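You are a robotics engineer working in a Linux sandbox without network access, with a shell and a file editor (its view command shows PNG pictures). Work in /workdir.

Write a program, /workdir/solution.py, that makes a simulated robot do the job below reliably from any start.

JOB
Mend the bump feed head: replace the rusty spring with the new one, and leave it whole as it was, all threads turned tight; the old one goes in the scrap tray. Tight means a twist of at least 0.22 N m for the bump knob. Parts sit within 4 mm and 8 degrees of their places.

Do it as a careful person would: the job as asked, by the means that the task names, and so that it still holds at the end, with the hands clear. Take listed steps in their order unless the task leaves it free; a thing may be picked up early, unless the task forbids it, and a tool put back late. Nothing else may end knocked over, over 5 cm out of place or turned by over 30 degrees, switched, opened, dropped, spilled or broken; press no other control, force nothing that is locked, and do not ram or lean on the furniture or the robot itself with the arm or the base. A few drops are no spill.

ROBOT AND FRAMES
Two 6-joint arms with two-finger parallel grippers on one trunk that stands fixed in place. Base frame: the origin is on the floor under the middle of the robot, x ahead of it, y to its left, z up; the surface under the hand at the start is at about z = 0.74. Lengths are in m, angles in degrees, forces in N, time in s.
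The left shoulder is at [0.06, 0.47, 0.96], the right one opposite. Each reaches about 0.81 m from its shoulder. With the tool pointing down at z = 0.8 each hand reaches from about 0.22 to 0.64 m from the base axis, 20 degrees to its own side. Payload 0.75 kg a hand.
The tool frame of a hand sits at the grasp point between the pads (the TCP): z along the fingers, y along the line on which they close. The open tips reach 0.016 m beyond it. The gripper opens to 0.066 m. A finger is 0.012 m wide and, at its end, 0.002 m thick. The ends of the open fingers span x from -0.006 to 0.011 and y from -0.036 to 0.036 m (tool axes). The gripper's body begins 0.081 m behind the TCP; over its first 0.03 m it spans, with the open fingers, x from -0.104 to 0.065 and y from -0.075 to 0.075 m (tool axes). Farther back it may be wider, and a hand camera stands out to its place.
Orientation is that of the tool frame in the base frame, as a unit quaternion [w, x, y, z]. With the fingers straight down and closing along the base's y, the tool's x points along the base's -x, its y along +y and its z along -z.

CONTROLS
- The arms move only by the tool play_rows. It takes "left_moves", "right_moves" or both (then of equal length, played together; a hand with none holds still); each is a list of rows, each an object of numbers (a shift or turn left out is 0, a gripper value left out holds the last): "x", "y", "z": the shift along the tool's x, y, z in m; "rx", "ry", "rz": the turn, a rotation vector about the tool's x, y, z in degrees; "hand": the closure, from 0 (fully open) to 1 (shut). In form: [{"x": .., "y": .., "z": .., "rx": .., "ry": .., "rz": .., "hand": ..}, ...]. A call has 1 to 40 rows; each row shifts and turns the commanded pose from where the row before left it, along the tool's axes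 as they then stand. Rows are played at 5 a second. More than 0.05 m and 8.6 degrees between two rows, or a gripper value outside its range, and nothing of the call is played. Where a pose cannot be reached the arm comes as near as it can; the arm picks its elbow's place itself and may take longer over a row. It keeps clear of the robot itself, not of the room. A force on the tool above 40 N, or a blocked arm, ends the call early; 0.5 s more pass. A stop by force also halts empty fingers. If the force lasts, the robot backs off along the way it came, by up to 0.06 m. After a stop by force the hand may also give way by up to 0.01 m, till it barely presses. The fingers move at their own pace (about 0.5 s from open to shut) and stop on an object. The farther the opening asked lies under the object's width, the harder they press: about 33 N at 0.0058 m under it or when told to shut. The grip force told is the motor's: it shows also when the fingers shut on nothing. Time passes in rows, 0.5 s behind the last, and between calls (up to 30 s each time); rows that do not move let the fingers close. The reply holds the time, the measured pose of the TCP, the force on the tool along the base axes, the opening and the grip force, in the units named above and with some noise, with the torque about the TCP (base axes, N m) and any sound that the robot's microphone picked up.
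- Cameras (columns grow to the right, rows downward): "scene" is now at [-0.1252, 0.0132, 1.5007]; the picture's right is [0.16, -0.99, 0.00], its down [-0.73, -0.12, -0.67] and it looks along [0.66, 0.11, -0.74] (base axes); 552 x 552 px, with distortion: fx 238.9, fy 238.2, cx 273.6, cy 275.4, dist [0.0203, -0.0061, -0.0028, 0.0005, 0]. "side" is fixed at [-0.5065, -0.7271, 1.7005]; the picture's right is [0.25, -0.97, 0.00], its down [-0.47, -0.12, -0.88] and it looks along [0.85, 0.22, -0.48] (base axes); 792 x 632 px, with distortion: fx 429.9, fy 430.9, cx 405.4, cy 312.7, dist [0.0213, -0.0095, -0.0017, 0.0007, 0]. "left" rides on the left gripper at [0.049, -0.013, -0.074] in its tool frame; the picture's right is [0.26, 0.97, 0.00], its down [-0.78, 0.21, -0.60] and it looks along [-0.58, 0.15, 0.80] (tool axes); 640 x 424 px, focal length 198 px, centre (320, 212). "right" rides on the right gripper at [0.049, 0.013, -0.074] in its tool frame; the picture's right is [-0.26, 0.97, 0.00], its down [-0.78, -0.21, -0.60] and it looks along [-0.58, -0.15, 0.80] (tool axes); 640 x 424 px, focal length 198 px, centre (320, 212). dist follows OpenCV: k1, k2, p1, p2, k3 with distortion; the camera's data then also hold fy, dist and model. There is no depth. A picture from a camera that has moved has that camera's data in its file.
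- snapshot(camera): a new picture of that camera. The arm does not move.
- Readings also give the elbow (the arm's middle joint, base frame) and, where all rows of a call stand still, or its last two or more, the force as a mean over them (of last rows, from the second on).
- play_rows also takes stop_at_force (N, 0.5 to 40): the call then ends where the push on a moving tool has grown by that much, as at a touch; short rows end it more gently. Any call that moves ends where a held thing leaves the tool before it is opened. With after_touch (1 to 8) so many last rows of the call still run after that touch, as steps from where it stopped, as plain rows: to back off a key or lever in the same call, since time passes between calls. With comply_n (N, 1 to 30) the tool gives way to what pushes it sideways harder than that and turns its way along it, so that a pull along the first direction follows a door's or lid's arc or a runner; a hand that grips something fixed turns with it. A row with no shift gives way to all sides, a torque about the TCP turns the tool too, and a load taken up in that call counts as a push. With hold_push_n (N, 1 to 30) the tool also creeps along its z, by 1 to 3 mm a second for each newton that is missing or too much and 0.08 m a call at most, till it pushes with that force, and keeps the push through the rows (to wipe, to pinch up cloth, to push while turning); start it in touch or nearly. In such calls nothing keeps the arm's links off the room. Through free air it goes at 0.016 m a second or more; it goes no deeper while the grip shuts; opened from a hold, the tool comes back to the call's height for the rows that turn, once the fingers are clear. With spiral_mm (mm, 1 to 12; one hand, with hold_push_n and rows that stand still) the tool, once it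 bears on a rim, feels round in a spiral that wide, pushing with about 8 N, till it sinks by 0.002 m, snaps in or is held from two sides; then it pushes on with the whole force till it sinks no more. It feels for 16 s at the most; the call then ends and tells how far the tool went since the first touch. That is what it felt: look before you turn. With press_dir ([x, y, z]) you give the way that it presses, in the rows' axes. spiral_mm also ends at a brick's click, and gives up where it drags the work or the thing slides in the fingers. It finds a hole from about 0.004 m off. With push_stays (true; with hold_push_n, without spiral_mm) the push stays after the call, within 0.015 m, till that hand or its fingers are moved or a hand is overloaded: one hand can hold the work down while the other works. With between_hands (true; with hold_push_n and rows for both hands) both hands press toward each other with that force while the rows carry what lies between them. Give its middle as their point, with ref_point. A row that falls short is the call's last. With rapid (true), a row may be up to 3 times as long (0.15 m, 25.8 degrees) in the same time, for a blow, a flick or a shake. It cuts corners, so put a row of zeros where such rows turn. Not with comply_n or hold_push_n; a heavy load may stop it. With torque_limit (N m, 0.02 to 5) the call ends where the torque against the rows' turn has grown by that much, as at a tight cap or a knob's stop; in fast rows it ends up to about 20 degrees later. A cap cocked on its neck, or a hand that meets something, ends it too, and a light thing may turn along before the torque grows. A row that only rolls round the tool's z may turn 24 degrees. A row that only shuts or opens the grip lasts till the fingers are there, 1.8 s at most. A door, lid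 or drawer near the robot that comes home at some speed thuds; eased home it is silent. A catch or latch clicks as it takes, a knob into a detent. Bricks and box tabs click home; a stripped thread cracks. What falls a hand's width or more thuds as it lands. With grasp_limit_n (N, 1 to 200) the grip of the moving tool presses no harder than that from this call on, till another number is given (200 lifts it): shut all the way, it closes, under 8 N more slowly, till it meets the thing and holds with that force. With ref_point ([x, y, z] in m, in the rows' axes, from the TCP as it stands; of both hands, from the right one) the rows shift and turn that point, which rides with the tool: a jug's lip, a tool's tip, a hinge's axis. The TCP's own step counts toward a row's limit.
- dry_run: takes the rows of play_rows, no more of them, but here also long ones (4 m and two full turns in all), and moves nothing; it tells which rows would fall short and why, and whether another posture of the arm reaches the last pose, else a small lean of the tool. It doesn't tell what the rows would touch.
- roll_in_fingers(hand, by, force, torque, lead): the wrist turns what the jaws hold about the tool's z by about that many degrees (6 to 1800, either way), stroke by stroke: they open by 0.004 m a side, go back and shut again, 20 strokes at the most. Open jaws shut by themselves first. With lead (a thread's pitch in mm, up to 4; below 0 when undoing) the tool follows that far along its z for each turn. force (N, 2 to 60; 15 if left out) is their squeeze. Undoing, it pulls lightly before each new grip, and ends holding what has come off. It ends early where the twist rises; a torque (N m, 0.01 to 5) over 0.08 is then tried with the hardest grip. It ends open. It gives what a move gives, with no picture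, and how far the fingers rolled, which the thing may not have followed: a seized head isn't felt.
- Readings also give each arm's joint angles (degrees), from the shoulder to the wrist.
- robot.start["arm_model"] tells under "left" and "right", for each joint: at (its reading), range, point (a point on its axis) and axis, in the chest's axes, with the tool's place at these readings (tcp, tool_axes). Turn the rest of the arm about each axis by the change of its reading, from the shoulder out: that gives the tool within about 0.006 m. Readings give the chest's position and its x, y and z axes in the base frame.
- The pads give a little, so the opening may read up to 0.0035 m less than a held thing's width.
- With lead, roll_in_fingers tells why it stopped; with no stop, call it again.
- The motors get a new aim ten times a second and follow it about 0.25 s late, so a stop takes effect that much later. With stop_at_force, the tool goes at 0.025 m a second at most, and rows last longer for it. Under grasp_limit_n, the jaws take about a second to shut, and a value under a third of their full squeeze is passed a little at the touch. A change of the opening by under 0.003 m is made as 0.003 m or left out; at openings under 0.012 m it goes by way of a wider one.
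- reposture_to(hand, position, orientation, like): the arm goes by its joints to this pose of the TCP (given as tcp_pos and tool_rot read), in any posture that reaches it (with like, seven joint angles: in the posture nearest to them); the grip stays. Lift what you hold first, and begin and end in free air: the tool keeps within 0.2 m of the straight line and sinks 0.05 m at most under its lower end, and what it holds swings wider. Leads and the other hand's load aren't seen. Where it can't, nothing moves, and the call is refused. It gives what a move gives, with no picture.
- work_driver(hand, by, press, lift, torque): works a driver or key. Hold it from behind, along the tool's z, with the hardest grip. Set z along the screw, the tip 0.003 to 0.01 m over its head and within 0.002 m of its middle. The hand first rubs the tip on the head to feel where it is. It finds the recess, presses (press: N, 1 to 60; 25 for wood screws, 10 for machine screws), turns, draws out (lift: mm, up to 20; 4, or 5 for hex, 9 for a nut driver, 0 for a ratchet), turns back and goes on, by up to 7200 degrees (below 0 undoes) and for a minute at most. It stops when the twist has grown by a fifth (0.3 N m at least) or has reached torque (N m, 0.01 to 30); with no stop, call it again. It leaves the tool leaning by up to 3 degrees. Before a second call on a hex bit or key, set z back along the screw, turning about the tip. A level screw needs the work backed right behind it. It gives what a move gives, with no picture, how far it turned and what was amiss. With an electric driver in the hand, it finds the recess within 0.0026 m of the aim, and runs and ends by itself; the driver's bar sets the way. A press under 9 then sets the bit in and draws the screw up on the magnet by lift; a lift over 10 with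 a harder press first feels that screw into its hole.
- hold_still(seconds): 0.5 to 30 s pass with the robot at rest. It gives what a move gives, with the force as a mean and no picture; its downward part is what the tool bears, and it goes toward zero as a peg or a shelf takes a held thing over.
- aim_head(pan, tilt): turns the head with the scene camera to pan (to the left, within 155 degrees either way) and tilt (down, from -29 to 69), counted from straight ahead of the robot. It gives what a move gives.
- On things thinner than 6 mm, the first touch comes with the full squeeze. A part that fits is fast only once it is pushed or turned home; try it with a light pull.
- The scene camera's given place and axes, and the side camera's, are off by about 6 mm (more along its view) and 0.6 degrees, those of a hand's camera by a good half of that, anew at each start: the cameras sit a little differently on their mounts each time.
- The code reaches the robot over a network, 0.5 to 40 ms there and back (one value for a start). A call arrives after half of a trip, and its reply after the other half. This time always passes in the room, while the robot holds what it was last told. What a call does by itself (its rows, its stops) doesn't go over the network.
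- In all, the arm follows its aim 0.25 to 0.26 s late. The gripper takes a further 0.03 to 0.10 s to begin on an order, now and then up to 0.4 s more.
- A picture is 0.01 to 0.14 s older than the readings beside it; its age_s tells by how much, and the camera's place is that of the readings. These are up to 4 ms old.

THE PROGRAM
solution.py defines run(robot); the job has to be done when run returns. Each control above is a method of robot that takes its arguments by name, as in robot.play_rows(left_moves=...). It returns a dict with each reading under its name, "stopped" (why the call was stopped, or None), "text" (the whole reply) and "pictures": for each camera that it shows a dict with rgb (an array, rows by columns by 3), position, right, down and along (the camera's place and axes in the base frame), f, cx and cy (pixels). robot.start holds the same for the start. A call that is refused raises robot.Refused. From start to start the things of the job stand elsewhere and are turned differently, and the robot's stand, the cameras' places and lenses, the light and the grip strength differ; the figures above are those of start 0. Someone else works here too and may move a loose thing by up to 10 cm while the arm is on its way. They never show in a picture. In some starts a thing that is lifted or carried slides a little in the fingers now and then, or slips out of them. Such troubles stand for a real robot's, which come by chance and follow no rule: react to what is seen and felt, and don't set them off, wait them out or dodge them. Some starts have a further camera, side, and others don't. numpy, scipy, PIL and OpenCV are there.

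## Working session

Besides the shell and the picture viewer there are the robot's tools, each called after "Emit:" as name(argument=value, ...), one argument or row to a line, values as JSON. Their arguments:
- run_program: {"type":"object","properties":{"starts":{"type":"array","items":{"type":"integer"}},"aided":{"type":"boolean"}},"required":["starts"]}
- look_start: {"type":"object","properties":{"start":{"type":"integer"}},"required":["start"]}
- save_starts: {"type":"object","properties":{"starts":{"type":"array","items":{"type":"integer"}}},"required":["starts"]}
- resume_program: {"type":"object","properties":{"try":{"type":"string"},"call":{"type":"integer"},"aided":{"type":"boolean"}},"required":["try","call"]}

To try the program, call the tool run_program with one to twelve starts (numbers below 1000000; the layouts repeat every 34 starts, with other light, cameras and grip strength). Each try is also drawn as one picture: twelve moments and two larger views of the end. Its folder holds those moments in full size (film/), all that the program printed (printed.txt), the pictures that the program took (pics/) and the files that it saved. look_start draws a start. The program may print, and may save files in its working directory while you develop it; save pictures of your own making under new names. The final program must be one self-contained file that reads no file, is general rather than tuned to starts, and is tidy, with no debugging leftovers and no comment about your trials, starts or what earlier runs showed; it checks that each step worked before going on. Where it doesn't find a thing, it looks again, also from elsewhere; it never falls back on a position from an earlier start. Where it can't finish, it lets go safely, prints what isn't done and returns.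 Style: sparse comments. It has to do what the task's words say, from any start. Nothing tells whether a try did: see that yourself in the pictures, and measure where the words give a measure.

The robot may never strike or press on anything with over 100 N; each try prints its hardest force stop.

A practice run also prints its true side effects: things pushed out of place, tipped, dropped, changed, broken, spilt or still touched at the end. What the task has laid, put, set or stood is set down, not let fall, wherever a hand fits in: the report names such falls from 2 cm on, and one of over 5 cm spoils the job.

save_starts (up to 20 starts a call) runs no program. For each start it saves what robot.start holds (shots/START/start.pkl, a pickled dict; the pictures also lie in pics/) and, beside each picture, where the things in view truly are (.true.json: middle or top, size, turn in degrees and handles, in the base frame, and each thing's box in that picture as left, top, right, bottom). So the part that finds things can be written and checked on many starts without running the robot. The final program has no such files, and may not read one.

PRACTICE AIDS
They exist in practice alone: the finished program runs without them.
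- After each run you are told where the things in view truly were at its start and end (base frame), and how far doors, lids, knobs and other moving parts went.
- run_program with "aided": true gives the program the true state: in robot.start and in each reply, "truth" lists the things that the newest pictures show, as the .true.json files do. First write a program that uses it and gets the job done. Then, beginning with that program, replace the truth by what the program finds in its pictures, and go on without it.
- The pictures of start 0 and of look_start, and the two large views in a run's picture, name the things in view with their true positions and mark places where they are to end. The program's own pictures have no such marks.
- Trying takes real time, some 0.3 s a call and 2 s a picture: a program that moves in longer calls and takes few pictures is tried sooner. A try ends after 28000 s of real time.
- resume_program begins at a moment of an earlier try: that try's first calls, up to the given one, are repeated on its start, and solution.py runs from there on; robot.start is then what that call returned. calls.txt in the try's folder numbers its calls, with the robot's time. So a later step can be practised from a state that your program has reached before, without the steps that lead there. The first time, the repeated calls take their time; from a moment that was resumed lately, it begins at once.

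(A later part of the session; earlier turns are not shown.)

```bash
cd /workdir && ls -la . dev runs && cat build.sh
```

```text
.:
total 148
drwxr-xr-x  9 agent agent  4096 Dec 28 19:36 .
drwxr-xr-x 22 root  root   4096 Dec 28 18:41 ..
-rw-r--r--  1 agent agent   235 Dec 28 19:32 G1.json
drwxr-xr-x  2 agent agent  4096 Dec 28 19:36 __pycache__
-rw-r--r--  1 agent agent  1037 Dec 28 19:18 an1.py
-rw-r--r--  1 agent agent   853 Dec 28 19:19 an2.py
-rw-r--r--  1 agent agent   639 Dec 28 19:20 an3.py
-rw-r--r--  1 agent agent   358 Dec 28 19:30 an4.py
-rw-r--r--  1 agent agent  2940 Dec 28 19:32 an5.py
-rw-r--r--  1 agent agent  1211 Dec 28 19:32 an6.py
-rw-r--r--  1 agent agent   213 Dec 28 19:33 an7.py
-rw-r--r--  1 agent agent  2290 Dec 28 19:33 an8.py
-rw-r--r--  1 agent agent  1953 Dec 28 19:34 an9.py
-rwxr-xr-x  1 agent agent   137 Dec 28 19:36 build.sh
drwxr-xr-x  2 agent agent  4096 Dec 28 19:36 dev
-rw-r--r--  1 agent agent  4806 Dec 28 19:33 fing.pkl
-rw-r--r--  1 agent agent   969 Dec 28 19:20 geo0.py
-rw-r--r--  1 agent agent   946 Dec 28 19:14 mk.py
-rw-r--r--  1 agent agent   738 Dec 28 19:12 mont.py
drwxr-xr-x  2 agent agent  4096 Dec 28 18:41 pics
drwxr-xr-x  6 agent agent  4096 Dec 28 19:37 runs
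drwxr-xr-x 36 agent agent  4096 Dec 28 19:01 shots
-rw-r--r--  1 agent agent 25078 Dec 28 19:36 solution.py
drwxr-xr-x  3 agent agent  4096 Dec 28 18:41 start0
-rw-r--r--  1 agent agent   487 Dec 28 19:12 summ.py
drwxr-xr-x  2 agent agent  4096 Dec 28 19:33 v
-rw-r--r--  1 agent agent  7315 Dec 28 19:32 vis0.py
-rw-r--r--  1 agent agent   883 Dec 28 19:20 zoom.py

dev:
total 60
drwxr-xr-x 2 agent agent  4096 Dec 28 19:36 .
drwxr-xr-x 9 agent agent  4096 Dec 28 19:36 ..
-rw-r--r-- 1 agent agent  1578 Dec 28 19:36 a_geom.py
-rw-r--r-- 1 agent agent 10843 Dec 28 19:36 b_vision.py
-rw-r--r-- 1 agent agent  9073 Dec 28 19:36 c_arm.py
-rw-r--r-- 1 agent agent  2141 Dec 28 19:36 dbg.py
-rw-r--r-- 1 agent agent   858 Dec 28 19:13 ex1.py
-rw-r--r-- 1 agent agent  1332 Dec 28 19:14 ex2.py
-rw-r--r-- 1 agent agent  1737 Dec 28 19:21 ex3.py
-rw-r--r-- 1 agent agent  1443 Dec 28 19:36 ex4.py
-rw-r--r-- 1 agent agent  2786 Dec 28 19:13 lib0.py

runs:
total 24
drwxr-xr-x 6 agent agent 4096 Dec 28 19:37 .
drwxr-xr-x 9 agent agent 4096 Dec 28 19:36 ..
drwxr-xr-x 4 agent agent 4096 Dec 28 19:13 003_start0
drwxr-xr-x 4 agent agent 4096 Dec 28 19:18 004_start0
drwxr-xr-x 4 agent agent 4096 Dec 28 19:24 005_start0
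drwxr-xr-x 4 agent agent 4096 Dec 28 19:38 006_start0
#!/bin/bash
cd /workdir; cat dev/a_geom.py dev/b_vision.py dev/c_arm.py dev/dbg.py "$@" > solution.py; python3 -m py_compile solution.py
```

```bash
cd /workdir && cat dev/a_geom.py dev/b_vision.py
```

```text
"""Mend a bump feed head: strip it, swap the rusty spring for the new one and rebuild it.

The arms' readings are off by millimetres and degrees, so every grasp and fit is steered by
the hand cameras: outlines of the known parts are fitted to the pictures.
"""
import cv2
import numpy as np
from scipy.spatial.transform import Rotation

MM = 1e-3
DEG = np.pi / 180
TABLE = 0.74
UP = np.array([0.0, 0.0, 1.0])
DOWN = np.diag([-1.0, 1.0, -1.0])
norm = np.linalg.norm


class Failed(Exception):
    pass


def frame(p=(0, 0, 0), R=np.eye(3)):
    T = np.eye(4)
    T[:3, :3], T[:3, 3] = R, p
    return T


def inverse(T):
    return frame(-T[:3, :3].T @ T[:3, 3], T[:3, :3].T)


def apply(T, points):
    return points @ T[:3, :3].T + T[:3, 3]


def turn(vector):
    return Rotation.from_rotvec(vector).as_matrix()


def rotvec(R):
    return Rotation.from_matrix(R).as_rotvec()


def yawed(degrees):
    return turn(UP * degrees * DEG)


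def twisted(T, x, about=None):
    """T shifted by x[:3] and turned by x[3:] about a point (its own origin by default)."""
    about = T[:3, 3] if about is None else about
    R = turn(x[3:])
    return frame(about - R @ about + x[:3], R) @ T


def difference(A, B):
    """The twist that takes B to A."""
    return np.r_[A[:3, 3] - B[:3, 3], rotvec(A[:3, :3] @ B[:3, :3].T)]


def skew(v):
    return np.cross(np.eye(3), v)


def spread(mm, degrees):
    return np.diag(np.r_[np.broadcast_to(mm, 3) * MM, np.broadcast_to(degrees, 3) * DEG] ** 2)


def wrap(degrees, period=360.0):
    return (degrees + period / 2) % period - period / 2


# Turned parts: (radius, height) corners in mm. A third number says which outlines show in a
# picture: RIM for the circle at that corner, SIDE for the flank that follows it.
RIM, SIDE = 1, 2
BOTH = RIM | SIDE
PROFILES = {
    'housing': [(0, 30), (50, 30, BOTH), (50, 53), (52, 53), (52, 58), (0, 58)],
    'cover': [(54.5, 0, BOTH), (54.5, 11.7, RIM), (26.55, 11.7, BOTH), (26.55, 27, RIM), (22, 27), (22, 10)],
    'knob': [(0, 0), (23, 0, BOTH), (23, 16, RIM), (15, 20.5), (0, 23)],
}
SEAT = {'cover': 58.3 * MM, 'knob': 89 * MM}
PLATE = np.array([55.0, 60.0, 5.5])
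BOLT = np.array([45.0, 50.0, 9.5])

# One finger in mm (tool x, distance from the pad, tool z).
FINGER_EDGES = [((8.6, 1.4, 16), (14.4, 14.9, -14), 20), ((7.2, 0.2, 16), (0.2, 0.2, 16), 8),
                ((-1.2, 0.2, 16), (-18.7, 4.8, -34), 24)]
FINGER_HULLS = [[(8.6, 0, 16), (8.6, 1.4, 16), (-1.2, 0.2, 16), (-29, 7.5, -64), (-29, 40, -64), (18, 23, -32),
                 (18, 0, -32), (18, 0, -64), (18, 40, -64)],
                [(17, 0, -24), (17, 24, -24), (25, 0, -31), (25, 27, -31), (31, 0, -42), (31, 32, -42), (33, 0, -64),
                 (33, 40, -64), (0, 40, -64)]]


def finger_points(points, gap, side):
    P = np.array(points, float) * MM
    P[..., 1] = side * (P[..., 1] + gap / 2)
    return P


def ring_of(radius, z, count, centre=(0, 0)):
    a = np.arange(count) * 2 * np.pi / count
    tangents = np.c_[-np.sin(a), np.cos(a), 0 * a]
    return np.c_[centre[0] + radius * np.cos(a), centre[1] + radius * np.sin(a), 0 * a + z], tangents


def line_of(a, b, count):
    s = (np.arange(count)[:, None] + 1.0) / (count + 1)
    return np.add(a, s * np.subtract(b, a)), np.tile(np.subtract(b, a), (count, 1))


def outline(name, eye):
    """Points and tangents (mm, in the part's frame) of the edges that show from eye."""
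    pieces, profile = [], PROFILES[name]
    bearing, distance = np.arctan2(eye[1], eye[0]), np.hypot(eye[0], eye[1])
    for (r, z, *shows), (r1, z1, *_) in zip(profile, profile[1:] + profile[:1]):
        if shows and shows[0] & RIM:
            pieces.append(ring_of(r, z, int(20 + 1.4 * r)))
        if shows and shows[0] & SIDE and distance > r + 3:
            for a in bearing + np.array([-1, 1]) * np.arccos(r / distance):
                c, s = np.cos(a), np.sin(a)
                pieces.append(line_of((r * c, r * s, z), (r1 * c, r1 * s, z1), int(2 + abs(z1 - z) / 3)))
    if name == 'housing':
        corners = np.array([(1, 1), (-1, 1), (-1, -1), (1, -1)])
        for a, b in zip(corners, np.roll(corners, -1, 0)):
            out = (a + b) / 2
            z = 0 if out @ eye[:2] > abs(out) @ PLATE[:2] else PLATE[2]
            pieces.append(line_of(np.r_[a * PLATE[:2], z], np.r_[b * PLATE[:2], z], 30))
            pieces.append(ring_of(4.1, BOLT[2], 12, a * BOLT[:2]))
    return tuple(np.vstack(part) for part in zip(*pieces))


def first_hit(name, eye, rays):
    """How far along each ray from eye (mm, in the part's frame) the part is met."""
    hit, profile = np.full(len(rays), np.inf), PROFILES[name]
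    (ex, ey, ez), (dx, dy, dz) = eye, rays.T
    with np.errstate(all='ignore'):
        for (r0, z0, *_), (r1, z1, *_) in zip(profile, profile[1:]):
            if z0 == z1:
                t = (z0 - ez) / dz
                r = np.hypot(ex + t * dx, ey + t * dy)
                found = [(t, (r >= min(r0, r1)) & (r <= max(r0, r1)))]
            else:
                k = (r1 - r0) / (z1 - z0)
                e = r0 + k * (ez - z0)
                a, b = dx * dx + dy * dy - (k * dz) ** 2, ex * dx + ey * dy - e * k * dz
                root = np.sqrt(b * b - a * (ex * ex + ey * ey - e * e))
                found = [(t, abs(ez + t * dz - (z0 + z1) / 2) <= abs(z1 - z0) / 2)
                         for t in ((-b - root) / a, (-b + root) / a)]
            for t, inside in found:
                hit = np.where(inside & (t > 0) & (t < hit), t, hit)
    return hit


class Picture:
    def __init__(self, shot):
        self.rgb, self.f = shot['rgb'], shot['f']
        self.centre = np.array([shot['cx'], shot['cy']]) - 0.5
        u, _, vt = np.linalg.svd(np.array([shot['right'], shot['down'], shot['along']]).T)
        self.given = self.pose = frame(shot['position'], u @ vt)
        self.log = np.log(cv2.GaussianBlur(self.rgb.astype(np.float32), (0, 0), 0.6) + 25)
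        self.hidden = np.zeros(self.rgb.shape[:2], np.uint8)

    def project(self, points, pose=None):
        Q = apply(inverse(self.pose if pose is None else pose), points)
        return Q[..., :2] / np.maximum(Q[..., 2:], 3 * MM) * self.f + self.centre

    def on_plane(self, pixels, z):
        rays = np.c_[(pixels - self.centre) / self.f, np.ones(len(pixels))] @ self.pose[:3, :3].T
        return self.pose[:3, 3] + rays * ((z - self.pose[2, 3]) / np.minimum(rays[:, 2:], -1e-3))

    def shows(self, pixels):
        ok = ((pixels > 4) & (pixels < np.array(self.hidden.shape[::-1]) - 5)).all(-1)
        u, v = pixels[ok].round().astype(int).T
        ok[ok] = self.hidden[v, u] == 0
        return ok

    def hide_fingers(self, mount, gap):
        for side in (-1, 1):
            for hull in FINGER_HULLS:
                pixels = self.project(finger_points(hull, gap, side), mount)
                cv2.fillConvexPoly(self.hidden, cv2.convexHull(pixels.round().astype(np.int32)), 1)
        self.hidden = cv2.dilate(self.hidden, np.ones((7, 7), np.uint8))

    def normals(self, points, tangents):
        t = self.project(points + 1e-5 * tangents / norm(tangents, axis=1)[:, None]) - self.project(points)
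        return t[:, ::-1] * [1, -1] / (norm(t, axis=1)[:, None] + 1e-15)

    def edges(self, parts, others=()):
        """Visible edge points of the parts, given as (name, pose), with their picture normals."""
        eye, found = self.pose[:3, 3], []
        for name, T in parts:
            P, tangents = outline(name, apply(inverse(T), eye) / MM)
            found.append((apply(T, P * MM), tangents @ T[:3, :3].T))
        P, tangents = (np.vstack(part) for part in zip(*found))
        ok = self.shows(self.project(P)) & ((P - eye) @ self.pose[:3, 2] > 10 * MM)
        for name, T in [*parts, *others]:
            rays = (P - eye) @ T[:3, :3] / MM
            ok &= first_hit(name, apply(inverse(T), eye) / MM, rays) > 1 - 1.5 / norm(rays, axis=1)
        return P[ok], self.normals(P[ok], tangents[ok])

    def contrast(self, pixels, normals, reach, step):
        """Offsets along the normals, and the strength of the edge at each."""
        s, k = np.arange(-reach - 1, reach + 1.01, step), round(1 / step)
        along = np.array([-1.2, 0, 1.2])[:, None] * (normals[:, ::-1] * [1, -1])[:, None, None]
        grid = (pixels[:, None, None] + s[:, None, None] * normals[:, None, None] + along).astype(np.float32)
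        colours = cv2.remap(self.log, grid.reshape(len(pixels), -1, 2), None, cv2.INTER_LINEAR,
                            borderMode=cv2.BORDER_REPLICATE).reshape(len(pixels), len(s), 3, 3).mean(2)
        return s[k:-k], norm(colours[:, 2 * k:] - colours[:, :-2 * k], axis=2)

    def nearest_edges(self, pixels, normals, sigma):
        s, g = self.contrast(pixels, normals, max(3, int(2.5 * sigma + 1)), 0.5)
        peak = (g[:, 1:-1] > g[:, :-2]) & (g[:, 1:-1] >= g[:, 2:])
        score = peak * (g ** 2.3 / (g ** 2 + 0.15 ** 2) * np.exp(-0.5 * (s / sigma) ** 2))[:, 1:-1]
        i, j = np.arange(len(g)), score.argmax(1) + 1
        a, b, c = g[i, j - 1], g[i, j], g[i, j + 1]
        offset = s[j] + np.clip(0.25 * (a - c) / np.minimum(a - 2 * b + c, -1e-6), -0.5, 0.5)
        return pixels + offset[:, None] * normals, peak[i, j - 1] * b ** 2 / (b ** 2 + 0.15 ** 2)


class Fit:
    """Moves the camera by a twist x about a point, with prior covariance cov, till the edges match."""

    def __init__(self, pic, edges, about, cov, search=0, sigmas=(3, 2, 1.5, 1, 1)):
        self.pic, self.start, self.about, self.prior = pic, pic.pose, about, np.linalg.inv(cov)
        self.x, self.cov, self.quality, self.count = np.zeros(6), cov, 0.0, 0
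        for sigma in ([None] if search else []) + list(sigmas):
            pic.pose = twisted(self.start, self.x, about)
            self.points, self.normals = edges()
            if len(self.points) < 12:
                self.x, self.cov, self.quality, self.count = np.zeros(6), cov, 0.0, 0
                break
            pixels = pic.project(self.points)
            if sigma is None:
                self.solve(pixels + self.best_shift(pixels, search), np.ones(len(pixels)), 3.0, 100.0)
            else:
                self.solve(*pic.nearest_edges(pixels, self.normals, sigma), sigma, sigma / 2)
        pic.pose = self.start

    def best_shift(self, pixels, reach):
        s, g = self.pic.contrast(pixels, self.normals, int(reach * 1.42 + 2), 1.0)
        g, steps = g ** 2 / (g ** 2 + 0.2 ** 2), np.arange(-reach, reach + 1)
        shifts = np.stack(np.meshgrid(steps, steps), -1).reshape(-1, 2)
        score = g[np.arange(len(g)), np.round(shifts @ self.normals.T - s[0]).astype(int)].sum(1)
        return shifts[score.argmax()]

    def solve(self, targets, weights, sigma, scale):
        def misses(x):
            return ((self.pic.project(self.points, twisted(self.start, x, self.about)) - targets) * self.normals).sum(1)

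        for _ in range(3):
            r = misses(self.x)
            J = np.array([misses(self.x + 1e-5 * e) - r for e in np.eye(6)]).T / 1e-5
            w = weights / (1 + (r / scale) ** 2) / sigma ** 2
            self.cov = np.linalg.inv(J.T @ (J * w[:, None]) + self.prior)
            self.x = self.x - self.cov @ (J.T @ (w * r) + self.prior @ self.x)
        self.hits = weights * (abs(misses(self.x)) < 0.8)
        self.quality, self.count = self.hits.mean(), len(r)

    def moved(self, T):
        """Where a part at T is, if it is the part that is off and not the camera."""
        return inverse(twisted(np.eye(4), self.x, self.about)) @ T


def fit_mount(pic, given, gap):
    """The camera's true pose in the tool frame, from the outline of the open fingers."""
    lines = [line_of(*finger_points([a, b], gap, side), n) for side in (-1, 1) for a, b, n in FINGER_EDGES]
    P, tangents = (np.vstack(part) for part in zip(*lines))
    pic.pose = given
    pixels, normals = pic.project(P), pic.normals(P, tangents)
    s, g = pic.contrast(pixels, normals, 60, 1.0)
    shifts = np.stack(np.meshgrid(*[np.arange(-15, 16) * MM] * 3), -1).reshape(-1, 3)
    index = np.round(((pic.project(P - shifts[:, None]) - pixels) * normals).sum(2) - s[0]).astype(int)
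    score = (g ** 2 / (g ** 2 + 0.4 ** 2))[np.arange(len(P)), index.clip(0, len(s) - 1)].sum(1)
    pic.pose = frame(given[:3, 3] + shifts[score.argmax()], given[:3, :3])
    fit = Fit(pic, lambda: (P, normals), pic.pose[:3, 3], spread(5, 0.6))
    return twisted(pic.pose, fit.x), fit.quality
```

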